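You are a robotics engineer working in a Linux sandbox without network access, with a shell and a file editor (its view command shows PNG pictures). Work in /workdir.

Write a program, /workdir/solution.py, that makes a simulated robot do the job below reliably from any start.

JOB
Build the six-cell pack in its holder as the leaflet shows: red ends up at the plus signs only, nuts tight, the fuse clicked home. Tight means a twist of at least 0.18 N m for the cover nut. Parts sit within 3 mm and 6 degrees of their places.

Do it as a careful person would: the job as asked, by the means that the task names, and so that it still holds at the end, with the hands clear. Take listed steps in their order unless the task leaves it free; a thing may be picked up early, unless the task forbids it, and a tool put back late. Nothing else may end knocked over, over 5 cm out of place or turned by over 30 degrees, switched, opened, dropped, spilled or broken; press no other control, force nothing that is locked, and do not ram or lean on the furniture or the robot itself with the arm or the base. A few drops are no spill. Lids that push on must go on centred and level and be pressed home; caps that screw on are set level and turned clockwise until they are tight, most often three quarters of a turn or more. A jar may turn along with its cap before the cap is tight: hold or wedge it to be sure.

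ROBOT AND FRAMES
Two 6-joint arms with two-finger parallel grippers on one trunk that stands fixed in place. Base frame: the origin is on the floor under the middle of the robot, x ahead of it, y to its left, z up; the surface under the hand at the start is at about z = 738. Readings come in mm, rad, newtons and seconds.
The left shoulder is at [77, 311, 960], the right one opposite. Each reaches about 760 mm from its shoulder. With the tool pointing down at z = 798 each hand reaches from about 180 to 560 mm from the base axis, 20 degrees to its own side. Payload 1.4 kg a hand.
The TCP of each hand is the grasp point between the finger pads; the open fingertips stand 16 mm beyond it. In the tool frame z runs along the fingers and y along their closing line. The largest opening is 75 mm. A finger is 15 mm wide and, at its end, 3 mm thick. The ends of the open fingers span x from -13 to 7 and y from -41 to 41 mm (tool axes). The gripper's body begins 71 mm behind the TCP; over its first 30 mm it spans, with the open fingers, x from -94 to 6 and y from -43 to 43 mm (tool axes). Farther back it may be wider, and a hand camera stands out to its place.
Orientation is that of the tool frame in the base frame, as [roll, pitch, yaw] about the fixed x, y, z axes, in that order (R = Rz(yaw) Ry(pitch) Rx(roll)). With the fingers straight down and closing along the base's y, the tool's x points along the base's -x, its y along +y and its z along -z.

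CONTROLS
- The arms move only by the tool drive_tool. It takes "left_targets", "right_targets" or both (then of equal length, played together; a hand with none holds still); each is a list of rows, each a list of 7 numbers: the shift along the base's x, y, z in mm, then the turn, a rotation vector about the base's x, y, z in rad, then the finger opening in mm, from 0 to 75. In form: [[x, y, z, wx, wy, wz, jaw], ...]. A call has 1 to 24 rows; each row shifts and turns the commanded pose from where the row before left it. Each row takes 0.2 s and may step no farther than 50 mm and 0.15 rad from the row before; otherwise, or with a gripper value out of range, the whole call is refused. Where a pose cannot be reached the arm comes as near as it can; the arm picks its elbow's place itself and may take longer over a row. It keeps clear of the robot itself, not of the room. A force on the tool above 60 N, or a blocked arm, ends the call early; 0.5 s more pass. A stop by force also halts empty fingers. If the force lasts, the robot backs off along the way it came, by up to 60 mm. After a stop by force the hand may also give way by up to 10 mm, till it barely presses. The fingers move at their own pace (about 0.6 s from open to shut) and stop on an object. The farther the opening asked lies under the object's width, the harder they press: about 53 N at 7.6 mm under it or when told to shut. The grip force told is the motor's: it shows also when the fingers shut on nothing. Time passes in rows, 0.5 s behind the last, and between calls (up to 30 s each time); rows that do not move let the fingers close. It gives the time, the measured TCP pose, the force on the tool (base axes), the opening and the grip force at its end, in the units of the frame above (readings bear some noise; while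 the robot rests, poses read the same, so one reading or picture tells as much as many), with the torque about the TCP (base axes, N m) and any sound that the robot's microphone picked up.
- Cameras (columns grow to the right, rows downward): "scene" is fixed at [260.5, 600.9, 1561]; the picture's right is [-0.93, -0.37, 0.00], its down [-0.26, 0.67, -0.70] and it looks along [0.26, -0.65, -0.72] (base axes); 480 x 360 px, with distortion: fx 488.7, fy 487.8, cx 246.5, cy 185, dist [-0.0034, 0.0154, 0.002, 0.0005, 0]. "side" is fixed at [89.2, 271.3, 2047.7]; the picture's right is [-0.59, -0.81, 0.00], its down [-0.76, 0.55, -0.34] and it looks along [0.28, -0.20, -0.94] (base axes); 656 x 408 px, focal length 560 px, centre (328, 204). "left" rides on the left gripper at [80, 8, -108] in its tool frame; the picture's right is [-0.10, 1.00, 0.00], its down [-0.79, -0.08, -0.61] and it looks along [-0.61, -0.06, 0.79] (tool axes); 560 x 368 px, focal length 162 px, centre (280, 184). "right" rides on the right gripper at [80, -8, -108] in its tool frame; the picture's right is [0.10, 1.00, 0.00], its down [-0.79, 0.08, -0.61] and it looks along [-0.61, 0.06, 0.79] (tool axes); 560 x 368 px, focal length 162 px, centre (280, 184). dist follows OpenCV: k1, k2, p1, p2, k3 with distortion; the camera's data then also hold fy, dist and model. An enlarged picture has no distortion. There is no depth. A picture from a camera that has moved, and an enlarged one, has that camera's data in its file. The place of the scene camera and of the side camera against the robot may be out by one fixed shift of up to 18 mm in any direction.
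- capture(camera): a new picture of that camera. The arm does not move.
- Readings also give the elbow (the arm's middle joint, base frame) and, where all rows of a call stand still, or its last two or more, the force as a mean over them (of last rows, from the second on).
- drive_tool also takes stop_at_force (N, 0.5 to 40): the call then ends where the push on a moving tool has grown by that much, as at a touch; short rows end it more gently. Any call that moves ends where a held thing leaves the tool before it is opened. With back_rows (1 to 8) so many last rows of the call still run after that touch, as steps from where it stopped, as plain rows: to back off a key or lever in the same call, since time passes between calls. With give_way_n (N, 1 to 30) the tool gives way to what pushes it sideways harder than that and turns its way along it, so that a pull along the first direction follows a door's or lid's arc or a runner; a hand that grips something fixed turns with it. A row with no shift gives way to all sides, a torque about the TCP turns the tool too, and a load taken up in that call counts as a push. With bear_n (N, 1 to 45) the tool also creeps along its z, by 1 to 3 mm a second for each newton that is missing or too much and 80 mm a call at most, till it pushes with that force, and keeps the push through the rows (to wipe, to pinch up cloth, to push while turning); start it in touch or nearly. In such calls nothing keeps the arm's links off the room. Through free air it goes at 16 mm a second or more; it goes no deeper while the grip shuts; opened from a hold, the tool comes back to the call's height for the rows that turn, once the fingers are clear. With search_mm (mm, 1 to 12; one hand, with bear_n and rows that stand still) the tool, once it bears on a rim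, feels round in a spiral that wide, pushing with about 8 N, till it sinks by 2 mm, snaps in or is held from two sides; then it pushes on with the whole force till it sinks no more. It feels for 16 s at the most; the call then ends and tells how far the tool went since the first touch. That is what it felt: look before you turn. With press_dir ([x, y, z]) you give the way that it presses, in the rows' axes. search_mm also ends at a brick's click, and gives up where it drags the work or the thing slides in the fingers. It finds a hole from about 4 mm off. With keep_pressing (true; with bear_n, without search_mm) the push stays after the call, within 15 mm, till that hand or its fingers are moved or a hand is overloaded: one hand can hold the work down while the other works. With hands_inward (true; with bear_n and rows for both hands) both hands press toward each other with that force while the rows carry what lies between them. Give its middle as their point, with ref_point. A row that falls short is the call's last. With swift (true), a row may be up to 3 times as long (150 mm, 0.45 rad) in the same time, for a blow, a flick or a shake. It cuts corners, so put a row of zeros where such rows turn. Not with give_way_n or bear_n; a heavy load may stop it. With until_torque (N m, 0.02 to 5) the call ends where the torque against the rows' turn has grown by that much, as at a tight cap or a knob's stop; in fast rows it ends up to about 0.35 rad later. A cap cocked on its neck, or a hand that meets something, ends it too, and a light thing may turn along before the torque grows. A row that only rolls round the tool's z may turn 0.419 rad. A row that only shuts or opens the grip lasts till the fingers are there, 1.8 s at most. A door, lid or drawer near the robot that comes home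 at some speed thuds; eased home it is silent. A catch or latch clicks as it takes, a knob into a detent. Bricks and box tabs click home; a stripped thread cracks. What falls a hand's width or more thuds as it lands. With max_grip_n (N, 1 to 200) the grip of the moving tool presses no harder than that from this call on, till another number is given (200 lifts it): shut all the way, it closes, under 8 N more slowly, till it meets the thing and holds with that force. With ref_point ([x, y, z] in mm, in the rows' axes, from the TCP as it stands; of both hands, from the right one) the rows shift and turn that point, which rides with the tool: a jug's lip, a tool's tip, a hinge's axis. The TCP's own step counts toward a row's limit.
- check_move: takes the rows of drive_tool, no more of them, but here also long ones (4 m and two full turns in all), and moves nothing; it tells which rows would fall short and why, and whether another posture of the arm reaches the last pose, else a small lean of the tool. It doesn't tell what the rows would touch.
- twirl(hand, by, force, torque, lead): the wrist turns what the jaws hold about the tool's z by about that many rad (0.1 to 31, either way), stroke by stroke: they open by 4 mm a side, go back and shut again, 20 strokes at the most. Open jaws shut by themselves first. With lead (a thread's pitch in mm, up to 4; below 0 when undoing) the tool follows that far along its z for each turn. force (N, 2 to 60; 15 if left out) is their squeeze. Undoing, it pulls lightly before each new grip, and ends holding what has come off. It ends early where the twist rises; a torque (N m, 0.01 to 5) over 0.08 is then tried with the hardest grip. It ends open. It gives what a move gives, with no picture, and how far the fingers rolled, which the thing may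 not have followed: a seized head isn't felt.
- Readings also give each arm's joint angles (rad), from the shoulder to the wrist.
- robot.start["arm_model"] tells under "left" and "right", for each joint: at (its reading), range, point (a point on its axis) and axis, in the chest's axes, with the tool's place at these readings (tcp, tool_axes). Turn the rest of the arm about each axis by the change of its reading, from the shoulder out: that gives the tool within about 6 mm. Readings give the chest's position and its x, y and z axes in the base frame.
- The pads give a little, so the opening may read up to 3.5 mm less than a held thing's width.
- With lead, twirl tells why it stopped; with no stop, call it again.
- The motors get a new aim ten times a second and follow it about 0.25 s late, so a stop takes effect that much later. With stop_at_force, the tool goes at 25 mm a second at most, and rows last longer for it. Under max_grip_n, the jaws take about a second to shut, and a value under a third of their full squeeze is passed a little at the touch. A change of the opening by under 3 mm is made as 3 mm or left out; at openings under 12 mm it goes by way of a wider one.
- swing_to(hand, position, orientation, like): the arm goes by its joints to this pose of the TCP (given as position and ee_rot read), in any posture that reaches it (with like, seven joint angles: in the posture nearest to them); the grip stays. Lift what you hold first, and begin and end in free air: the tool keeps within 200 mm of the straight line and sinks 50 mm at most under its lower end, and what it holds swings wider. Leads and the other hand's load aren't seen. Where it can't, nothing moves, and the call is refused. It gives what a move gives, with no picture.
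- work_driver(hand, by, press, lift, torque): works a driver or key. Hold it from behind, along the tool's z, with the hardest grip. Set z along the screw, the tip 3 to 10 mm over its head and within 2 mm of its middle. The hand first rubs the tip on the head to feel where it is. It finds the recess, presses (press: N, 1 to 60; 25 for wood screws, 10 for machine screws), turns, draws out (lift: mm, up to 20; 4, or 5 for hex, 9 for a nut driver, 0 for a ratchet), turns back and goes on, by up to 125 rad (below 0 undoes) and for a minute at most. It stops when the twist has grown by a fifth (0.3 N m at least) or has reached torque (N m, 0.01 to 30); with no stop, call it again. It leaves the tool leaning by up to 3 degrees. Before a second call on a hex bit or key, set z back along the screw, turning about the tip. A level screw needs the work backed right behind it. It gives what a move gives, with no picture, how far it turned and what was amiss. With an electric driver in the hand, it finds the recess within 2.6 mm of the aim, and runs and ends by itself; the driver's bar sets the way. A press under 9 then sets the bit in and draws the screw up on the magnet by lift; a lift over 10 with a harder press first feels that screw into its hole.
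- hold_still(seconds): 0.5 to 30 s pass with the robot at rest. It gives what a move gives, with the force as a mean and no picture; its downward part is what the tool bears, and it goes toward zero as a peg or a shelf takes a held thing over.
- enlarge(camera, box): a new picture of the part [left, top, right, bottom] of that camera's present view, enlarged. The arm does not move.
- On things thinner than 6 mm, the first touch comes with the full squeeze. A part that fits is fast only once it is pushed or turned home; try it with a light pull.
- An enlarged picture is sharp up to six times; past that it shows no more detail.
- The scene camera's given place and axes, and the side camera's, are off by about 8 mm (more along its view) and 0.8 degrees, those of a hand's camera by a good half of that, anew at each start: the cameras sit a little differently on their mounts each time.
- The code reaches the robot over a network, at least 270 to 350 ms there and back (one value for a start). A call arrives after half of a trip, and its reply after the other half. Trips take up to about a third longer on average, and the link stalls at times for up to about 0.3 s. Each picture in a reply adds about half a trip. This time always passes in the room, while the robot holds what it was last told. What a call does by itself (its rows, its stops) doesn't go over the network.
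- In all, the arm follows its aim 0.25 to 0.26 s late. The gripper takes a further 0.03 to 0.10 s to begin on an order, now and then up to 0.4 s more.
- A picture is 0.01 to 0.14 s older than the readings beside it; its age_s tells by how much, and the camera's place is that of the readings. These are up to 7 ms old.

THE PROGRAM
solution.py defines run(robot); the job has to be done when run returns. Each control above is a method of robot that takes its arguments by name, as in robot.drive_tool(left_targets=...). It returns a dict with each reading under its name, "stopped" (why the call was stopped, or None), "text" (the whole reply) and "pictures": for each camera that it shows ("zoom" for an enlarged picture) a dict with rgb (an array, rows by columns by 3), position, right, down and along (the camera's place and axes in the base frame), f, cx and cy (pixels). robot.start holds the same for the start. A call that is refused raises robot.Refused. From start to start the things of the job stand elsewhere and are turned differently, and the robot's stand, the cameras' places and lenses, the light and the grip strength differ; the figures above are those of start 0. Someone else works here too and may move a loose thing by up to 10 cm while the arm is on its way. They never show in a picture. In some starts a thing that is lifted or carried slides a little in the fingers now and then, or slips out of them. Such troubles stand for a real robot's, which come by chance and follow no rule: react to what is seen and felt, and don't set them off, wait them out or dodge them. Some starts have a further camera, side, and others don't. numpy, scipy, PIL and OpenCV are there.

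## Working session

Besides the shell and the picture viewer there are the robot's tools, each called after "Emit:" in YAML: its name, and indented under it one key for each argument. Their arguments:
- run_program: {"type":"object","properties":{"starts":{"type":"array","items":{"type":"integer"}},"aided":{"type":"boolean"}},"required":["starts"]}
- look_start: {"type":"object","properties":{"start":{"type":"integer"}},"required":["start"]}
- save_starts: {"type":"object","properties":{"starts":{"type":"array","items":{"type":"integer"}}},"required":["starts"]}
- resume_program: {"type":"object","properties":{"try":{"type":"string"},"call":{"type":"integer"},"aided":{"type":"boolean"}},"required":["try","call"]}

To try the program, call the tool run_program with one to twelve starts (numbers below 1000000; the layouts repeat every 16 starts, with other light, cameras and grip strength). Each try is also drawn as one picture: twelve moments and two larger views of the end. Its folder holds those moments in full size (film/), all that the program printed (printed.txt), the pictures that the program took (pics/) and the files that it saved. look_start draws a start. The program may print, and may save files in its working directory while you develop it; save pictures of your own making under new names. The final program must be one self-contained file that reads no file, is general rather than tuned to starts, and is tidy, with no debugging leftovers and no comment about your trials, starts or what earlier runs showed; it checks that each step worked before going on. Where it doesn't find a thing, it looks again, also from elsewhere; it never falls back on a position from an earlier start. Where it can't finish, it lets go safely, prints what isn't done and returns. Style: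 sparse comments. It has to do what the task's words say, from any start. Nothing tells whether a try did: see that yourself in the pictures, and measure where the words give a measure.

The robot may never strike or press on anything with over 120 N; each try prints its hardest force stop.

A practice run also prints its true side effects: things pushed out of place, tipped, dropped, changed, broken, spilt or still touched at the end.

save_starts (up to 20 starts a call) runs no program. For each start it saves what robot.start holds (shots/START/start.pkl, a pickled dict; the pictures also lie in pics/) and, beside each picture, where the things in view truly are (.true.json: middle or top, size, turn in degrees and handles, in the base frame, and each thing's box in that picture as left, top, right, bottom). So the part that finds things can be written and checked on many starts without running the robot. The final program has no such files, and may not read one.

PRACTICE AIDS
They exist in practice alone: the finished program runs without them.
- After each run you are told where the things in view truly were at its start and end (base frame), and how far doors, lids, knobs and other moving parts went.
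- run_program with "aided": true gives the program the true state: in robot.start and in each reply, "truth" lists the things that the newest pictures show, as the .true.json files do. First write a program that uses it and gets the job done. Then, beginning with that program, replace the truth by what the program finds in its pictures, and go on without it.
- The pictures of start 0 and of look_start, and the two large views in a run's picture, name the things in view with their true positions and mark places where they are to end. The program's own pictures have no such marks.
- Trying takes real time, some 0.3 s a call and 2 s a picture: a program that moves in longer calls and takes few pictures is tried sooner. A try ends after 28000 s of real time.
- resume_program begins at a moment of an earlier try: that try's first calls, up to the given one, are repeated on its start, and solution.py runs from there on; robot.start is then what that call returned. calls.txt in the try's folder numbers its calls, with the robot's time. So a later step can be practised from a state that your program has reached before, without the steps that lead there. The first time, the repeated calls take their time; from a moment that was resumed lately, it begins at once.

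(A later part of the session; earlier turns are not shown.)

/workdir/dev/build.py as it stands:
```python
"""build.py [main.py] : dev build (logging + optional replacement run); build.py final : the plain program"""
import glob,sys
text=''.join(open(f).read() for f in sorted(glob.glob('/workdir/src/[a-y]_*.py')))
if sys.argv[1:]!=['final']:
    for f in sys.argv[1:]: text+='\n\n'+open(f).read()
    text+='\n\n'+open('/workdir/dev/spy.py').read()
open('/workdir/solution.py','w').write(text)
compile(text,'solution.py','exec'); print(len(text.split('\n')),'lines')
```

```bash
cd /workdir && cat src/h_job.py
```

```text
# ------------------------------------------------------------------ the job

BOARD_SEAT, COVER_SEAT = 74.4, 30.7
LID = COVER_SEAT + COVER_H
FUSE_SEAT = LID + SOCKET_H

LEAFLET = [(kind, (i * PITCH, j * PITCH / 2, CELL_SEAT))
           for kind, i, j in ((PLUS, 0, 1), (PLUS, -1, -1), (PLUS, 1, -1),
                              (MINUS, -1, 1), (MINUS, 1, 1), (MINUS, 0, -1))]
LEAFLET += [(CONTACT_BOARD, (0, 0, BOARD_SEAT)), (PACK_COVER, (0, 0, COVER_SEAT)),
            (COVER_NUT, (POST, 0, LID)), (COVER_NUT, (-POST, 0, LID)), (PLUG_FUSE, (0, 0, FUSE_SEAT))]

# Heights of a part's origin over the plate: where it is clear of all, where it enters, where it may be let go
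# if it sticks, where it is let go. play: how far off it may be as it enters. ends: how far from its middle it
# enters. push: the most that it is urged with (N).
Way = collections.namedtuple("Way", "clear mouth enough stop play ends push")
WAYS = {PLUS: Way(90, DECK, 23, 18, 2.5, 0, 1.2), MINUS: Way(90, DECK, 23, 18, 2.5, 0, 1.2),
        CONTACT_BOARD: Way(112, POST_TOP, BOARD_SEAT + 3, BOARD_SEAT, 1, POST, 1.2),
        PACK_COVER: Way(114, POST_TOP - 52, COVER_SEAT + 3, COVER_SEAT, 1, POST, 1.2),
        COVER_NUT: Way(110, POST_TOP, 93, 90, 1.5, 0, 1.2),
        PLUG_FUSE: Way(124, FUSE_SEAT + 11.5, FUSE_SEAT + 12.3, FUSE_SEAT + 7.7, 1, 10, 3.6)}

# To press with shut fingers, and with a grip: their opening, the point of the tool that comes to the part's top,
# the yaws that will do, and the greatest force.
Push = collections.namedtuple("Push", "jaw point yaws most")
PUSHES = Push(0.0, np.array([5.5, 0, 16]), rad(np.arange(-60, 61, 15)), 26), Push(29 + SPARE, PINCH - 5 * EZ, [0], 44)


class Gauge:
    """Measures where the held part is against the pack, with the worker's camera and perhaps the other hand's."""

    def __init__(self, scene, seat, arm, *watchers):
        self.scene, self.seat, self.arm, self.drift = scene, seat, arm, np.eye(4)
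        self.skews = {eye: (np.eye(4), ARM_DOUBT) for eye in (*watchers, arm)}
        self.read(8, afresh=True)

    def views(self, eye, afresh):
        part, (holder, case) = self.arm.held, self.scene.built[:2]
        if afresh or not part.kind.small:
            yield eye.look(np.vstack([part.corners, holder.corners, case.corners]), 4)
        if part.kind.small:
            yield eye.look(around(np.vstack([part.corners, Thing(part.kind, case.T @ self.seat).corners]), 8))

    def read(self, slack=3, afresh=False):
        """Sets pose, the part's pose in the case's frame."""
        arm, part, case = self.arm, self.arm.held, self.scene.built[1]
        arm.check_grip()
        part.T = self.drift @ arm.T @ arm.hold
        estimates = [(inv(case.T) @ part.T, spread(slack, slack))]
        for eye, (skew, cov) in self.skews.items():
            hand = [] if eye is arm else [(fingers(arm.width), skew @ part.T @ inv(arm.hold), 1.5)]
            cov = cov + (spread(1.5, 0.2) if eye is arm else spread(0.3, 0.05))
            for i, view in enumerate(self.views(eye, afresh)):
                guess = view.tool @ arm.hold if eye is arm else skew @ part.T
                skew, cov = self.skews[eye] = self.scene.anchor(view, skew, cov, afresh and not i, hand)
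            others = self.scene.scenery(view, part.middle, part, skew=skew) + hand
            for reach in 3 if eye is arm else slack, 12:
                doubt = spread(reach, (reach, reach, 0.1 if part.kind.round else reach))
                fit = locate(view, part.kind.shape, [guess], doubt, reach, others, 1 if reach < 4 else 3)
                if fit.good:
                    unsure = fit.cov(spread(10, 5)) + carried(cov, fit.T, skew @ case.T)
                    estimates.append((inv(skew @ case.T) @ fit.T, unsure + spread(0.15, 0.1) + along(view, fit.T)))
                    arm.hold = inv(view.tool) @ fit.T if eye is arm else arm.hold
                    break
        if len(estimates) == 1:
            raise Setback(f"the {part.kind.name} is not to be seen in the fingers")
        self.pose = blend(estimates)
        part.T = case.T @ self.pose
        self.drift = part.T @ inv(arm.T @ arm.hold)


def along(view, T):
    """Covariance for how poorly one picture tells a distance."""
    ray = np.r_[apply(inv(T), view.T[:3, 3]), 0, 0, 0]
    return 0.005**2 * np.outer(ray, ray)


class Job(Bench):
    @property
    def case(self):
        return self.built[1]

    def skew(self, arm, doubted=None):
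        """How far this arm's reckoning is off at the pack."""
        view = arm.look(np.vstack([t.corners for t in self.built]), 4)
        return self.anchor(view, np.eye(4), ARM_DOUBT, True, doubted=doubted)[0]

    def rise(self, arm, thing, seat, level=0.8):
        """Measures a part that sits in the pack, and gives its height over its seat."""
        skew, kind = self.skew(arm, thing), thing.kind
        home = flat((*thing.T[:2, 3], seat + self.case.T[2, 3]), heading(thing.T[:3, 0]))
        most = WAYS[kind].enough - seat
        guesses = [skew @ home @ resting(h, 0, cocked) for h in np.arange(0, most + 2, 4)
                   for cocked in ((0, -10, 10) if kind is PLUG_FUSE else (0,))]
        view = arm.look(np.vstack([around(Thing(kind, T).corners, 3) for T in guesses]))
        lean, others = 3 if kind in (PLUS, MINUS, PLUG_FUSE) else 1, self.scenery(view, thing.middle, thing, skew=skew)
        fit = locate(view, kind.shape, guesses, spread((0.5, 0.5, 4), (lean, lean, 0.5)), 5, others, 6)
        off = (inv(skew @ home) @ fit.T)[:3, 3]
        sure = fit.good and fit.score + agreement(view, kind.shape, fit.T, others) > level
        if not sure or norm(off[:2]) > 3 or not -2.5 < off[2] < most + 3:
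            raise Setback(f"the {kind.name} is not in its place")
        thing.T = inv(skew) @ fit.T if kind in (PLUS, MINUS, CONTACT_BOARD) else shifted(home, off[2] * EZ)
        return off[2]

    def feed(self, gauge, way, aside):
        """Lowers the held part into its place in small steps, by sight. False if it sticks."""
        arm, part, stalls, last = gauge.arm, gauge.arm.held, 0, np.inf
        for _ in range(24):
            height = gauge.pose[2, 3] + way.ends * abs(gauge.pose[2, 0])
            over, off = height - way.mouth, norm((gauge.pose - gauge.seat)[:2, 3] - aside)
            drop = np.clip(0.6 * over + 0.5, 0.5, 20) * (off < 6)
            if over < -2.5 or over < 2.5 * way.play and off < way.play - 1:
                drop = min(height - way.stop, 16)
            if over < 1 and height > last - 0.4:
                stalls, drop = stalls + 1, 0.5
            elif over < -2.5:
                stalls = min(stalls, 1)
            last = height
            if height < way.stop + 2 or stalls > (3 if height < way.enough else 5) or arm.T[2, 3] - arm.goal[2, 3] > 14:
                break
            if stalls > 3:
                arm.wiggle(1.5 * stalls - 3.5)
            else:
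                xy = gauge.pose[:2, 3] if part.kind.round and over < -6 else gauge.seat[:2, 3] + aside
                want = self.case.T @ pose((*xy, gauge.pose[2, 3] - drop), gauge.seat[:3, :3])
                if part.kind.round:
                    want = pose(want[:3, 3], rot(between(part.T[:3, 2], EZ)) @ part.T[:3, :3])
                urge = wrench(-EZ * way.push * stalls / 3, part.T[:3, 3] - arm.T[:3, 3])
                arm.move(want @ inv(part.T) @ arm.goal, 4, urge)
            gauge.read()
        return height < way.enough and off < 2.5 * way.play + 1

    def plug(self, arm, point, travel, most):
        """Pushes the gripped fuse, at a point in the tool's frame, on into its socket."""
        arm.shift(EZ * (arm.T[2, 3] - travel - arm.goal[2, 3]), 4)
        arm.bear(apply(arm.goal, point), travel, most)

    def engage(self, gauge):
        """Pushes the held fuse in until it snaps, or is deep enough to stand by itself. False if it stays out."""
        for most in 20, 26, 35:
            self.plug(gauge.arm, gauge.arm.hold[:3, 3], gauge.pose[2, 3] - FUSE_SEAT, most)
            if gauge.arm.snapped:
                return True
            gauge.read()
            *aside, gap = (gauge.pose - gauge.seat)[:3, 3]
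            if norm(aside) > 3.5 or not 6.5 < gap < 10.3:
                break
        return norm(aside) < 3.5 and gap < 7.5

    def watchers(self, arm, x):
        """Brings the other hand's camera up, if there is a place for it."""
        other = self.other(arm)
        P = vantage(other, arm, arm.goal, apply(self.case.T, (x, 0, 92)),
                    np.vstack([self.built[0].corners, apply(arm.goal @ arm.hold, arm.held.kind.hull.points[::20])]))
        if P is None:
            return []
        other.jaw = 75.0
        self.cross(other, P)
        return [other]

    def insert(self, kind, x, y):
        """Fetches a part, feeds it into its place and lets go. Gives the arm, which is left over the part."""
        way, watchers = WAYS[kind], []
        lowest = FUSE_SEAT if kind is PLUG_FUSE else way.stop
        plan = self.fetch(kind, [self.case.T @ pose((x, y, lowest)) @ S for S in kind.turns])
        arm, part, seat = plan.arm, plan.arm.held, inv(self.case.T) @ plan.goal
        self.travel(arm, shifted(plan.goal, EZ * (way.clear - lowest)) @ inv(arm.hold))
        for again, aside in enumerate(np.array([(0, 0), (0, 0), (0.7, 0.7), (-0.7, -0.7), (0.7, -0.7), (-0.7, 0.7)])):
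            if not watchers and (again or way.play < 2):
                watchers = self.watchers(arm, x)
            arm.settle()
            self.sight_held(arm)
            gauge = Gauge(self, seat, arm, *watchers)
            if kind is PLUG_FUSE:
                aside = aside + (inv(self.case.T) @ self.part(PACK_COVER).T)[:2, 3]
            if self.feed(gauge, way, aside) and (kind is not PLUG_FUSE or self.engage(gauge)):
                break
            arm.shift(EZ * (arm.T[2, 3] - arm.goal[2, 3] + 8 + max(0, way.mouth - gauge.pose[2, 3])), 4, load=NO_LOAD)
        else:
            raise Setback(f"the {kind.name} does not go in")
        arm.shift(0 * EZ, load=NO_LOAD)
        arm.let_go(SPARE - 2)
        part.T = self.case.T @ seat
        self.loose.remove(part)
        self.built.append(part)
        return arm

    def part(self, kind):
        return next(t for t in reversed(self.built) if t.kind is kind)

    def hover(self, part):
        """Brings a hand over a part in the pack. Gives the arm and the pose at which it would touch or grip its top."""
        def touching(yaw, tilt):
            return tool((*part.middle[:2], part.corners[:, 2].max()), yaw, tilt) @ pose(-push.point)

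        def merit(arm, yaw, tilt):
            return min(0.8, self.ease(part, arm, push.jaw, touching(square + yaw, tilt))) - tilt - 0.2 * abs(yaw)

        push, square = PUSHES[part.kind is PLUG_FUSE], wrap(heading(self.case.T[:3, 1]), np.pi)
        arm, yaw, tilt = max(itertools.product(self.arms, push.yaws, TILTS[TILTS > 0.1]), key=lambda way: merit(*way))
        arm.jaw = max(arm.jaw, push.jaw + SPARE)
        self.travel(arm, shifted(touching(yaw, tilt), (51 - push.point[2]) * EZ))
        return arm, functools.partial(touching, square + yaw, tilt)

    def press(self, part, seat):
        """Presses a part down; the fuse is gripped, so that it stays straight until it snaps in. Gives the arm."""
        arm, touching = self.hover(part)
        travel, push = self.rise(arm, part, seat), PUSHES[part.kind is PLUG_FUSE]
        arm.jaw, over = push.jaw, (24 - push.point[2]) * EZ
        arm.move(shifted(self.skew(arm) @ touching(), over), 5)
        arm.trim(1.2)
        arm.shift(-over, 3)
        if push.jaw:
            arm.trim(1.2)
            arm.grip(0)
            self.plug(arm, push.point, travel, push.most)
            arm.grip(push.jaw)
        else:
            arm.bear(apply(arm.goal, push.point), travel, push.most)
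        arm.shift(over + 27 * EZ, 8)
        arm.grip(50)
        return arm

    def stroke(self, nut):
        """The arm, and the poses of the longest clockwise stroke that it can make round a nut."""
        axis, best = apply(self.case.T, (*apply(inv(self.case.T), nut.middle)[:2], LID + 3.5)), (0, None, None)
        for arm, tilt in itertools.product(self.arms, rad((20, 25, 30, 35, 40, 45))):
            P = tool(axis, 0, tilt) @ pose(-PINCH)
            P = shifted(P, EZ * (axis[2] - apply(P, TIP_CORNERS)[:, 2].min()))
            ring = [turned(P, EZ * yaw, axis) for yaw in rad(np.arange(150, -151, -6))]
            for easy, poses in itertools.groupby(ring, lambda T: self.ease(nut, arm, 18, T) > 0.3):
                poses = list(poses)
                cut = max(0, len(poses) - 24)
                if easy and (worth := min(len(poses), 26) - 20 * tilt + 20) > best[0]:
                    best = worth, arm, poses[cut // 2:][:24]
        if best[1] is None:
            raise Setback("no hand can turn the nut")
        return best[1:]

    def turn(self, arm, path, push, torque):
        """One stroke and back. Gives whether the nut resisted, or None if the fingers lost it and are now above it."""
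        resisted = None
        if norm((arm.goal - arm.T)[:2, 3]) < 8:
            arm.trim(2.5, 2)
            arm.grip(0)
        if 14 < arm.width < 20:
            try:
                arm.play(path[1:], [wrench(-push * EZ)] * len(path), until_torque=torque)
                resisted = False
            except Stopped as stop:
                resisted = "torque" in str(stop)
        back = path[min(range(len(path)), key=lambda i: norm(rotvec(inv(path[i]) @ arm.T)))::-1]
        if not 14 < arm.width < 20:
            resisted, back = None, [shifted(T, 25 * EZ) for T in back]
            arm.move(back[0], 10, NO_LOAD)
        arm.grip(18 + SPARE)
        arm.play(back, [NO_LOAD] * len(back))
        return resisted

    def tighten(self, nut):
        """Runs a nut down, stroke by stroke, until it sits on the lid and resists."""
        arm, stroke = self.stroke(nut)
        stroke, lead = [inv(self.case.T) @ T for T in stroke], 0.8 * (len(stroke) - 1) / 60
        arm.jaw = 18 + SPARE
        self.travel(arm, shifted(self.case.T @ stroke[0], 25 * EZ))
        firm, idle = 0, 0
        for _ in range(20):
            gap = self.rise(arm, nut, LID)
            if firm > 1 and gap < min(0.9 + 0.4 * firm, 2.5):
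                return arm.shift(45 * EZ, 10)
            path = list(self.skew(arm) @ shifted(self.case.T, EZ * max(0, gap - 1) / 2) @ stroke)
            arm.move(path[0], 5)
            idle += gap < 1
            for _ in range(int(np.clip(gap / lead, 1, 5))):
                resisted = self.turn(arm, path, 1.5 * (gap > 4.5), 0.3 if idle < 7 else 0.21)
                firm = firm + 1 if resisted else 0
                if firm > 1 or resisted is None:
                    break
        raise Setback("the nut does not come tight")

    def finish(self, arm, part, seat):
        """Sees a part home."""
        if part.kind is COVER_NUT:
            return self.tighten(part)
        for last in False, False, True:
            gap, snapped = self.rise(arm, part, seat), any(a.snapped for a in self.arms)
            if gap < 1.5 + snapped and (snapped or last or part.kind is not PLUG_FUSE):
                return
            if not last:
                arm = self.press(part, seat)
        raise Setback(f"the {part.kind.name} does not go home")

    def recover(self, n, kind, place):
        """Empties the hands and looks at everything anew. The part in hand may have dropped into its place."""
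        self.withdraw()
        self.built[n:] = [Thing(kind, self.case.T @ pose(place))]
        try:
            self.rise(self.hover(self.built[n])[0], self.built[n], place[2], level=1.3)
        except Setback:
            self.built.pop()
        self.survey()
        if sum(t.kind is kind for t in self.rest()) > STOCK[kind]:
            del self.built[n:]

    def step(self, n, kind, place):
        self.tried = []
        for arm in self.arms:
            arm.snapped = False
        for attempt in range(8):
            try:
                if attempt:
                    self.recover(n, kind, place)
                arm = self.insert(kind, *place[:2]) if len(self.built) <= n else self.hover(self.built[n])[0]
                return self.finish(arm, self.built[n], place[2])
            except Exception as trouble:
                print(f"{kind.name}: {trouble}")
        raise Setback(f"the {kind.name} could not be fitted")


def run(robot):
    job, done = Job(robot), 0
    try:
        try:
            job.get_bearings()
        except Exception:
            job.get_bearings()
        for kind, place in LEAFLET:
            job.step(done + 2, kind, place)
            done += 1
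    except Exception as trouble:
        print(f"Stopping: {trouble}.")
    for _ in range(2):
            job.withdraw()
    print("Not done: " + ", ".join(kind.name for kind, _ in LEAFLET[done:]) if LEAFLET[done:] else "The pack is built.")
```

```bash
cd /workdir && cat src/d_arm.py && cat exp/e28.py && cat dev/ret.py
```

```text
# ------------------------------------------------------------------ one arm

STIFFNESS = np.array([80.0, 80.0, 80.0, 10.0, 10.0, 10.0])
DROOP = np.array([1, 1.01, 1, 0.993, 1, 1])
NO_LOAD = np.zeros(6)
STRETCH = 185  # mm between aim and tool; a little more, and the arm counts as blocked


class Setback(Exception):
    """A step did not come off."""


class Stopped(Setback):
    """A move was ended early."""


def glide(A, B, step, least=1):
    """Poses along the straight way from A to B, at most step (mm) apart."""
    shift, turn = B[:3, 3] - A[:3, 3], rotvec(B @ inv(A))
    n = max(least, int(max(norm(shift), 280 * norm(turn)) / step) + 1)
    return [pose(A[:3, 3] + t * shift, rot(t * turn) @ A[:3, :3]) for t in np.arange(1, n + 1) / n]


def sweep(hand, A, B, step):
    """The same with the joints turning evenly, easing in and out."""
    qa, qb = joints(hand, A), joints(hand, B)
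    for n in itertools.count(1):
        path = [forward(hand, qa + (qb - qa) * (1 - np.cos(t)) / 2) for t in np.linspace(0, np.pi, n + 1)]
        if all(len(glide(a, b, step)) == 1 for a, b in itertools.pairwise(path)):
            return path[1:]


def wrench(force, arm=(0, 0, 0), torque=(0, 0, 0)):
    """A load for the tool to exert: a force that acts at arm (mm) from it, and a torque."""
    return np.r_[force, np.cross(arm, force) / 1000 + torque]


class Arm:
    """Works in true poses: the offsets of the joints and of the camera's mount are learnt from pictures.

    The joints are springs, so a load is exerted by aiming each of them that much beyond the goal.
    """

    def __init__(self, robot, hand):
        self.robot, self.hand, self.reply = robot, hand, robot.start
        self.lens = robot.start["pictures"][hand]
        self.errors, self.jaw, self.held, self.hold = np.zeros(12), 75.0, None, None
        self.snapped, self.grey = False, None
        self.relax()
        self.mount = inv(self.T) @ camera_pose(self.lens)

    def read(self, name):
        return np.array(self.reply[f"{self.hand}_{name}"], float)

    @property
    def reading(self):
        return pose(self.read("position"), Rotation.from_euler("xyz", self.read("ee_rot")).as_matrix())

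    @property
    def T(self):
        return forward(self.hand, DROOP * joints(self.hand, self.reading) + self.errors[:6])

    @property
    def eye(self):
        """The camera in the tool frame."""
        return self.mount @ twist(self.errors[6:])

    @property
    def width(self):
        return float(self.read("width"))

    def relax(self, adrift=False):
        """Takes the tool's place as the commanded one. adrift: that is in doubt, as the tool may be held or laden."""
        self.aim, self.goal, self.sag, self.load, self.adrift = self.reading, self.T, np.zeros(6), NO_LOAD, adrift

    def play(self, path, loads=None, **options):
        """Drives through the poses, with a load for each, on top of the held thing's weight."""
        rows, aim, borne = [], self.aim, wrench(EZ * (self.held.kind.weight if self.held else 0))
        for T, load in zip(path, loads or [self.load] * len(path)):
            q = joints(self.hand, T)
            if norm((forward(self.hand, q) - T)[:3, 3]) > 25:
                raise Setback("a place is out of reach")
            q = (q - self.errors[:6]) / DROOP + self.sag + levers(self.hand, q) @ (load + borne) / STIFFNESS
            for step in glide(aim, forward(self.hand, np.clip(q, Q_LOW, Q_HIGH)), 41):
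                rows.append([*(step[:3, 3] - aim[:3, 3]), *rotvec(step @ inv(aim)), self.jaw])
                aim = step
        for i in range(0, len(rows), 24):
            self.send(rows[i:i + 24], **options)
        self.aim, self.goal, self.load = aim, T, load

    def send(self, rows, **options):
        self.reply = self.robot.drive_tool(**{f"{self.hand}_targets": np.array(rows, float).tolist()}, **options)
        self.snapped |= bool(re.search("heard:.*(snap|click)", self.reply["text"]))
        if self.reply["stopped"] or "out of reach" in self.reply["text"]:
            self.relax(adrift=True)
            raise Stopped(self.reply["stopped"] or f"the {self.hand} arm fell short")

    def move(self, T, step=20, load=None, rows=1, **options):
        """Straight to a pose, the load changing evenly on the way."""
        path = glide(self.goal, T, step, rows)
        loads = np.linspace(self.load, self.load if load is None else load, len(path) + 1)[1:]
        self.play(path, list(loads), **options)

    def shift(self, d, step=20, **options):
        self.move(shifted(self.goal, d), step, **options)

    def wiggle(self, radius):
        t = np.linspace(0, 1, 24)
        spiral = radius * np.sin(np.pi * t**1.6) * np.exp(6j * np.pi * t)
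        self.play([shifted(self.goal, (z.real, z.imag, 0)) for z in spiral])

    def bear(self, point, travel, most):
        """Pushes down at a point, harder and harder, until something snaps or the tool has gone too far.

        A stop leaves the command where the tool was read under load, which is deeper than it reads afterwards.
        """
        lever, force = point - self.goal[:3, 3], 2
        while force <= most:
            strained = self.reading
            try:
                self.shift(0 * EZ, load=wrench(-force * EZ, lever), rows=5)
            except Stopped:
                self.aim = strained
                break
            if self.snapped or norm((self.goal - self.T)[:3, 3]) > travel + 5 + 0.35 * force:
                break
            force += 3 if norm((self.aim - self.reading)[:3, 3]) < STRETCH else 9
        self.shift(0 * EZ, load=NO_LOAD, rows=8)

    def settle(self):
        """Takes the place where the tool has come to rest as its goal."""
        self.sag = np.clip(self.sag + joints(self.hand, self.goal) - joints(self.hand, self.T), -0.02, 0.02)
        self.goal = self.T

    def trim(self, within=1.5, tries=3):
        """Takes up what the soft joints leave between the tool and its goal."""
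        goal = self.goal
        for _ in range(tries):
            miss = untwist(inv(goal) @ self.T)
            if max(norm(miss[:3]), 100 * norm(miss[3:])) < within:
                break
            self.settle()
            self.move(goal)

    def grip(self, jaw):
        self.jaw = min(jaw, 75.0)
        if abs(self.width - self.jaw) > 1:
            self.send([[0] * 6 + [self.jaw]])

    def check_grip(self):
        if self.held is None or self.width < 5:
            self.held = None
            raise Setback("the part has slipped out of the fingers")

    def let_go(self, spare):
        self.grip(self.width + spare + 1)
        self.held = None
        self.shift(45 * EZ, 12, load=NO_LOAD)

    def look(self, points, pad=3):
        """An enlarged picture that holds these points, as far as the camera can see them."""
        whole = View(self.lens, self.T @ self.eye)
        uv = np.clip(whole.project(points), 0, whole.size)
        size = whole.size * np.clip(((np.ptp(uv, axis=0) + 2 * pad) / whole.size).max(), 1 / 6, 1)
        corner = np.clip((uv.min(0) + uv.max(0) - size) / 2, 0, whole.size - size)
        return self.zoom(np.r_[corner, corner + size])

    def zoom(self, frame):
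        reply = self.robot.enlarge(camera=self.hand, box=np.rint(frame).astype(int).tolist())
        return self.view(reply["pictures"]["zoom"])

    def panorama(self):
        """All that the camera sees below the fingers, put together from six enlarged pictures."""
        whole, slots = View(self.lens, None), []
        for row, column in itertools.product(range(2), range(3)):
            corner = whole.size * (column, row)
            tile = self.zoom(np.r_[corner, corner + whole.size] / 3)
            scale = 3 * whole.f / tile.f
            warp = np.c_[np.diag(scale), 3 * whole.centre + 1 - corner - scale * tile.centre]
            slots.append(cv2.warpAffine(tile.rgb, warp, whole.size, borderMode=cv2.BORDER_REPLICATE))
        rgb = np.vstack([np.hstack(slots[:3]), np.hstack(slots[3:])])
        self.grey = tone(np.median(rgb[::8, ::8], axis=(0, 1)))
        return self.view({**tile.picture, "rgb": rgb, **{key: 3 * self.lens[key] for key in ("f", "cx", "cy")}})

    def view(self, picture):
        q = DROOP * joints(self.hand, camera_pose(picture) @ inv(self.mount))
        return View(picture, forward(self.hand, q + self.errors[:6]) @ self.eye, self, q)


class Calibration:
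    """Solves for both arms' errors and the holder's pose from sightings of the holder and the fingers."""
    SIGMA = np.r_[[0.04] * 6, [4.0] * 3, [0.01] * 3]

    def __init__(self, arms):
        self.arms, self.sightings, self.holder = arms, [], None

    def add(self, view, fit, on_hand=False):
        slack = spread(0.4, 0.5) if on_hand else spread(0.7, 0.1, fit.T, view.tool)
        self.sightings.append((view.arm, None if on_hand else view.q, inv(fit.T) @ view.T,
                               inv(np.linalg.cholesky(2 * fit.cov() + slack))))
        if self.holder is None and not on_hand:
            self.holder = flat(fit.T[:3, 3], heading(fit.T[:3, 0]))
        start = np.r_[np.zeros(4), *(a.errors for a in self.arms)]
        best = least_squares(self.misfit, start, method="lm", x_scale="jac", ftol=1e-2).x
        for a, errors in zip(self.arms, best[4:].reshape(-1, 12)):
            a.goal = forward(a.hand, joints(a.hand, a.goal) + (errors - a.errors)[:6])
            a.errors = errors
        if self.holder is not None:
            self.holder = self.holder @ flat(best[:3], best[3])

    def misfit(self, v):
        errors = dict(zip(self.arms, v[4:].reshape(-1, 12)))
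        rest = [v[:4] / (100, 100, 100, 1), *(e / self.SIGMA for e in errors.values())]
        for arm, q, camera, whiten in self.sightings:
            eye = arm.mount @ twist(errors[arm][6:])
            if q is not None:
                eye = inv(self.holder @ flat(v[:3], v[3])) @ forward(arm.hand, q + errors[arm][:6]) @ eye
            miss = whiten @ untwist(camera @ inv(eye))
            rest.append(miss / (1 + (miss / 4) ** 2) ** 0.2)
        return np.concatenate(rest)
LEAFLET=LEAFLET[7:]; MOST=800
"""ret.py RUN... : misses at the moment of each grip on a nut"""
import glob,re,sys,numpy as np
R={};W=[]
for d in sorted(sum((glob.glob(f'/workdir/runs/{r}_*') for r in sys.argv[1:]),[])):
    k=0
    for l in open(d+'/log.txt'):
        if 'RISE' in l: k=0
        if l[0]=='#' and 'miss[' in l: m=np.array(re.search(r'miss\[(.*?)\]',l)[1].split(),float)
        if re.search('(tighten<finish|turn<tighten) grip 0',l): R.setdefault(min(k,2),[]).append(m); k+=1
        if 'until_torque' in l: W.append(float(re.search(r' w([\d.]+)/',l)[1]))
for k,v in R.items():
    v=np.array(v); print(k,len(v),'xy',np.percentile(np.hypot(*v[:,:2].T),(50,90,99)).round(1),'z',np.percentile(v[:,2],(1,10,50,90,99)).round(1))
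print('strokes',len(W),'lost',sum(w<14 for w in W))
```

```bash
cd /workdir && cat src/g_bench.py
```

```text
# ------------------------------------------------------ looking and handling

PARK = {hand: tool((250, 400 * s, 950), rad(10 * s), 0) for hand, s in SIDE.items()}
LOOKOUTS = [{hand: tool((x, y * s, z), rad(yaw * s), rad(tilt)) for hand, s in SIDE.items()}
            for x, y, z, yaw, tilt in ((300, 230, 1060, -10, 20), (400, 380, 1020, -35, 30), (420, 140, 1020, 0, 30))]
CLOSE_LOOKS = (150, 170, 0, 20), (30, 150, 35, 40), (20, 140, 80, 35), (130, 150, -50, 5), (30, 150, -35, 40)
SPARE = 11.0

# swivel: how far askew the fingers come down, to turn the thing as they shut.
# then: the other hand's plan to take it over.
Plan = collections.namedtuple("Plan", "ease arm width grasp goal swivel start then", defaults=(0, None, None))


def around(points, margin):
    return np.vstack([points + margin * d for d in (*np.eye(3), *-np.eye(3))])


class Bench(Scene):
    """The moves that are the same for every part."""

    def __init__(self, robot):
        super().__init__()
        self.robot, self.arms = robot, [Arm(robot, hand) for hand in SIDE]
        self.tried = []

    def other(self, arm):
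        return self.arms[arm is self.arms[0]]

    def cross(self, arm, T):
        """Up, across and down again."""
        load = np.vstack([HAND, *([apply(arm.hold, arm.held.kind.hull.points)] if arm.held else [])])

        def raised(P):
            lifts = np.linspace(max(0, self.table + 150 - apply(P, load)[:, 2].min()), 0, 8)
            return next((L for h in lifts if leeway(arm.hand, L := shifted(P, EZ * h)) > 0.03), P)

        A, B = raised(arm.goal), raised(T)
        path = glide(arm.goal, A, 25) + [raised(P) for P in sweep(arm.hand, A, B, 36)] + glide(B, T, 25)
        arm.play(path, [NO_LOAD] * len(path))
        if arm.adrift:
            arm.relax(adrift=bool(arm.held))
            arm.move(T)

    def park(self, arm):
        if norm(arm.goal - PARK[arm.hand]) > 40:
            self.cross(arm, PARK[arm.hand])

    def travel(self, arm, T):
        if not self.other(arm).held:
            self.park(self.other(arm))
        self.cross(arm, T)

    def overlook(self, lookout):
        for arm in sorted(self.arms, key=lambda a: a.goal[1, 3] * SIDE[a.hand]):
            self.cross(arm, lookout[arm.hand])
            arm.grip(75)
        return [arm.panorama() for arm in self.arms]

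    def survey(self, views=None):
        """Finds all loose things, from further lookouts while any is lacking, and then with less and less to go by."""
        seen = [views or self.overlook(LOOKOUTS[0])]
        self.loose = [thing for thing in self.loose if self.proof(seen[0], thing) > 0.6]
        self.take_stock(seen[0], 0.62)
        for lookout in LOOKOUTS[1:]:
            if any(map(self.lacking, STOCK)):
                seen.insert(0, self.overlook(lookout))
                self.take_stock(seen[0], 0.62)
        for (level, fallen), views in itertools.product(((0.54, False), (0.62, True), (0.5, True)), seen):
            self.take_stock(views, level, fallen)

    def get_bearings(self):
        """Finds the holder, learns the arms' errors on it, and finds the parts."""
        self.built, self.loose, calibration = [], [], Calibration(self.arms)
        for lookout in LOOKOUTS:
            views = self.overlook(lookout)
            for view in views:
                if pack := next(self.search([view], PACK, 0.6), None):
                    others = self.scenery(view, pack.middle)
                    calibration.add(view, refine([view], PACK.shape, pack.T, spread(10, 3), others))
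            if calibration.holder is not None:
                break
        else:
            raise Setback("the holder is nowhere to be seen")
        for arm in self.arms:
            self.calibrate(arm, calibration)
        self.built = [Thing(PACK_HOLDER, calibration.holder), Thing(CELL_CASE, calibration.holder)]
        self.table = calibration.holder[2, 3] - PLATE
        self.survey([view.arm.view(view.picture) for view in views])

    def calibrate(self, arm, calibration):
        arm.grip(30)
        view = arm.look(apply(arm.T, [(0, -25, 25), (0, 25, 25), (10, 0, -25), (-30, 0, -10)]))
        fit = locate(view, fingers(arm.width), [view.tool], spread(5, 0.6, view.tool, view.T), 14)
        if not fit.good:
            raise Setback(f"the {arm.hand} camera does not show the fingers")
        calibration.add(view, fit, on_hand=True)
        arm.jaw, side, sightings = 75.0, SIDE[arm.hand], 0
        for back, up, yaw, tilt in CLOSE_LOOKS:
            middle = calibration.holder[:3, 3]
            ahead = unit((middle - (60, 300 * side, 0)) * (1, 1, 0))
            poses = (tool(middle - (back + more) * ahead + up * EZ,
                          heading(ahead) + rad(yaw * side) * (1 - more / 300), rad(tilt))
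                     for more in range(0, 200, 20))
            if (T := next((P for P in poses if leeway(arm.hand, P) > 0.15), None)) is not None:
                self.travel(arm, T)
                view, fit = arm.look(apply(calibration.holder, corners_of(PACK.shape)), 12), Fit(calibration.holder)
                for slack in 25, 8:
                    cov = spread(8, 3, fit.T, view.tool) + spread(5, 1)
                    fit = locate(view, PACK.shape, [fit.T], cov, slack, self.scenery(view, middle))
                if fit.score > 0.65:
                    calibration.add(view, fit)
                    sightings += 1
        if sightings < 2:
            raise Setback(f"the {arm.hand} camera does not show the holder")

    def ease(self, thing, arm, width, T):
        """A grasp counts for less each time that one like it has been tried."""
        tries = sum(a is arm and norm((P - T) * (60, 60, 60, 1)) < 25 for a, P in self.tried)
        return comfort(arm.hand, T, width + 7, self.rest(thing), self.table) * 0.7**tries

    def endings(self, thing, goals, swivels=(0,)):
        """Every grasp that can hold the thing at one of the goals. Square ones at its middle count most."""
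        plans = []
        for arm, (width, G), swivel in itertools.product(self.arms, grasps(thing), swivels):
            if (wide := breadth(width, swivel)) < 67:
                ease, T = max(((self.ease(thing, arm, wide, swivelled(T @ G, swivel)), T) for T in goals), key=FIRST)
                merit = np.exp(-4 * abs(swivel) - abs(apply(G, PINCH)[0]) / 120)
                plans.append(Plan(ease * merit, arm, width, G, T, swivel))
        return [p for p in plans if p.ease > 0]

    def deliveries(self, thing, goals):
        """The same and, as the board has room for two hands, the grasps that hold it out for the other to take."""
        way, relays = WAYS[thing.kind], []
        endings = [plan for plan in self.endings(thing, goals)
                   if leeway(plan.arm.hand, shifted(plan.goal @ plan.grasp, EZ * (way.clear - way.stop))) > 0.08]
        for T in (flat((400, 0, self.table + 130), s * np.pi / 2) for s in BOTH if thing.kind is CONTACT_BOARD):
            def margin(plan):
                return (apply(T @ plan.grasp, HAND)[:, 1] * SIDE[plan.arm.hand]).min()

            takers = [(margin(plan), plan) for plan in sorted(endings, key=FIRST, reverse=True)]
            for first in self.endings(thing, [T]):
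                need = 15 - margin(first)
                if then := next((plan for room, plan in takers if plan.arm is not first.arm and room > need), None):
                    relays.append(first._replace(ease=0.6 * min(first.ease, then.ease), then=then))
        return endings + relays

    def join(self, thing, endings):
        """The best of these grasps for the thing where it lies, or None."""
        best = None
        for plan in sorted(endings, key=FIRST, reverse=True):
            if best and plan.ease + 0.2 * (plan.ease + 1.5) < best.ease:
                break
            for T in thing.alike:
                here = self.ease(thing, plan.arm, plan.width, T @ plan.grasp)
                ease = min(here, plan.ease) + 0.2 * (here + plan.ease)
                if here > 0 and (best is None or ease > best.ease):
                    best = plan._replace(ease=ease, start=T)
        return best

    def free_places(self, kind, face):
        yaws = range(0, 360, 30 * len(Thing(kind, face).alike))
        for x, y, yaw in itertools.product(range(290, 500, 50), range(-300, 301, 60), yaws):
            T = flat((x, y, self.table), rad(yaw)) @ face
            if all(kind.hull.gap(T, t.kind.hull, t.T, 31) > 30 for t in self.rest()):
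                yield T

    def stopover(self, thing, goals):
        """A plan that sets the thing down where it can be taken up again for one of the goals, or None."""
        kind, best = thing.kind, None
        takings = self.endings(thing, thing.alike, (0,) if len(thing.alike) > 1 else rad((0, -12, 12, -24, 24)))
        if len(kind.turns) == 2 and not thing.upright:
            takings += [p._replace(grasp=kind.turns[1] @ p.grasp, goal=p.goal @ kind.turns[1]) for p in takings]
        lying = max(kind.faces, key=lambda face: face[2, :3] @ thing.T[2, :3])
        for face in (kind.faces[0], lying)[lying is kind.faces[0]:]:
            trial = Thing(kind, face)
            endings = self.deliveries(trial, goals)
            onward = [self.join(Thing(kind, T), endings) for T in self.free_places(kind, face)]
            for second in sorted(filter(None, onward), key=FIRST, reverse=True)[:120]:
                if best and second.ease < best.ease + 0.02:
                    break
                trial.T = second.start
                first = self.join(trial, takings)
                if first and (best is None or first.ease > best.ease):
                    best = first._replace(ease=min(first.ease, second.ease))
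            if best and best.ease > 0.7:
                break
        best = best or self.righting(thing, takings, lying)
        return best and best._replace(start=best.goal, goal=best.start)

    def righting(self, thing, takings, lying):
        """The grasp and the handy place with which an overturned thing comes part of the way up, or at least nearer."""
        for face in [*itertools.takewhile(lambda face: face is not lying, thing.kind.faces), lying]:
            plans = [self.join(Thing(thing.kind, T), takings) for T in self.free_places(thing.kind, face)
                     if norm(T[:2, 3] - (390, 0)) < 135]
            if any(plans):
                return max(filter(None, plans), key=FIRST)._replace(ease=0.01)
        return None

    def sight(self, arm, thing, slack):
        """Looks closely at a loose thing."""
        kind, view = thing.kind, arm.look(around(thing.corners, slack))
        cov = on_table(thing.T, slack, 2.5, 4 if kind is PLUG_FUSE else 0.5,
                       0.1 if len(thing.alike) > 1 else 0.5 * slack, thing.fallen)
        others, ray = self.scenery(view, thing.middle, thing), unit(thing.middle - view.T[:3, 3])
        yaws, depths = (0,) if len(thing.alike) > 1 else rad((0, -4, 4)), (0,) if kind.small else (0, -6, 6)
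        fit, T = locate(view, kind.shape, [thing.T], cov, slack, others), thing.T
        for _ in range(1 if kind.small else 2):
            guesses = [shifted(turned(T, EZ * yaw, thing.middle), ray * depth) for yaw in yaws for depth in depths]
            fit = max(fit, locate(view, kind.shape, guesses, cov, 4, others, 4), key=lambda f: f.score)
            T = fit.T
        if not fit.good:
            self.loose.remove(thing)
            self.loose += itertools.islice(self.search([view], kind, 0.55), 1)
            raise Setback(f"the {kind.name} is not as it was seen")
        thing.T = fit.T
        if self.tell_apart([view], thing):
            raise Setback(f"the {kind.name} is the other way round")

    def sight_held(self, arm, slack=9):
        """Brings the held thing's pose in the fingers up to date."""
        thing = arm.held
        arm.check_grip()
        view = arm.look(around(apply(arm.T @ arm.hold, corners_of(thing.kind.shape)), slack))
        pinch, T = view.tool @ pose(PINCH), view.tool @ arm.hold
        others = self.scenery(view, pinch[:3, 3], thing)
        guesses = [turned(T, axis * rad(a), pinch[:3, 3])
                   for axis in (pinch[:3, 1], EZ)[:2 - thing.kind.round] for a in range(-24, 25, 8)]
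        fit = locate(view, thing.kind.shape, [T], spread(2, 2, T, pinch), 4, others, 2)
        slid = locate(view, thing.kind.shape, guesses, spread((slack, 4, slack), (3, 5, 3), T, pinch), slack, others, 4)
        if slid.score > fit.score + 0.08 and slid.count > fit.count:
            fit = slid
        if not fit.good:
            raise Setback(f"the {thing.kind.name} is not in the fingers as it was taken")
        arm.hold = inv(view.tool) @ fit.T

    def pick(self, thing, plan):
        arm, wide = plan.arm, breadth(plan.width, plan.swivel)
        G = inv(plan.start) @ swivelled(plan.start @ plan.grasp, plan.swivel)
        room, _ = clearance(plan.start @ G, wide + 7, self.rest(thing), self.table)
        thing.T, arm.jaw = plan.start, min(75.0, wide + min(20, room + 4))
        across = (thing.T @ G)[:3, 1]
        depth = thing.corners[:, 2].max() - apply(thing.T @ G, TIP_CORNERS)[:, 2].min()
        over = (EZ - across * across[2]) * (depth + 12)
        self.travel(arm, shifted(thing.T @ G, over + 30 * EZ))
        self.tried.append((arm, thing.T @ G))
        self.sight(arm, thing, 16)
        arm.move(shifted(thing.T @ G, over), 10)
        arm.trim()
        self.sight(arm, thing, 4)
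        arm.move(thing.T @ G, 8)
        arm.trim(1.2)
        if thing.kind is PLUG_FUSE:
            arm.shift(-3 * EZ)
        arm.held, arm.hold = thing, inv(swivelled(arm.T, -plan.swivel)) @ thing.T
        arm.grip(0)
        if not 0.55 * plan.width < arm.width < wide + 2:
            arm.let_go(SPARE)
            raise Setback(f"the fingers missed the {thing.kind.name}")
        if self.other(arm).held:
            self.other(arm).let_go(SPARE)
            self.park(self.other(arm))
        arm.shift(40 * EZ, 10)
        self.sight_held(arm)

    def set_down(self, arm, T):
        self.travel(arm, shifted(T @ inv(arm.hold), 50 * EZ))
        with contextlib.suppress(Setback):
            self.sight_held(arm)
        P = T @ inv(arm.hold)
        arm.move(shifted(P, EZ * max(8, self.table + 12 - apply(P, WRIST.points)[:, 2].min())), 8)
        arm.trim()
        arm.shift(-10 * EZ, 4)
        arm.check_grip()
        arm.held.T, arm.held.fallen = T, False
        arm.let_go(SPARE)

    def fetch(self, kind, goals):
        """Picks up a part so that it can go to one of the goals, after setting it down elsewhere if need be."""
        for again in True, True, True, False:
            things = [t for t in self.loose if t.kind is kind]
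            if not things:
                raise Setback(f"no {kind.name} is to be seen")
            ways = [(plan.ease, t, plan) for t in things if (plan := self.join(t, self.deliveries(t, goals)))]
            ease, thing, plan = max(ways, key=FIRST, default=(0, things[0], None))
            detour = again and ease < 1 and self.stopover(thing, goals)
            if detour and detour.ease > 1.5 * ease:
                self.pick(thing, detour)
                self.set_down(detour.arm, detour.goal)
            elif plan:
                self.pick(thing, plan)
                if plan.then:
                    self.travel(plan.arm, plan.goal @ inv(plan.arm.hold))
                    self.pick(thing, plan.then._replace(start=plan.arm.T @ plan.arm.hold))
                return plan.then or plan
            else:
                break
        raise Setback(f"no hand can take the {kind.name} as it lies")

    def withdraw(self):
        """Puts down what the hands hold and parks them."""
        for arm in sorted(self.arms, key=lambda a: a.jaw, reverse=True):
            with contextlib.suppress(Stopped):
                if arm.held:
                    arm.shift(EZ, rows=5)
            if arm.held and arm.width > 5:
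                thing, grasp = arm.held, inv(arm.hold)
                places = ((self.ease(thing, arm, arm.width, T @ grasp) / 3**rank, T)
                          for rank, face in enumerate(thing.kind.faces) for T in self.free_places(thing.kind, face))
                self.set_down(arm, max(places, key=FIRST)[1])
            elif arm.jaw == 0:
                arm.let_go(SPARE)
            self.park(arm)
```

```bash
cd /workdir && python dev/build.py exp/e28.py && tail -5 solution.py
```

```text
1891 lines
    _log=open('log.txt','w'); _pk.dump({a:b for a,b in robot.start.items() if a!='pictures'},open('start.pkl','wb')); t=_tm.time()
    try: _run0(_Robot(robot))
    except (Exception,_Abort):
        _tb.print_exc(file=_log); _bi.print(_tb.format_exc()[-600:])
    say('calls',_n[1],'real',_tm.time()-t,'cpu',_tm.process_time())
```

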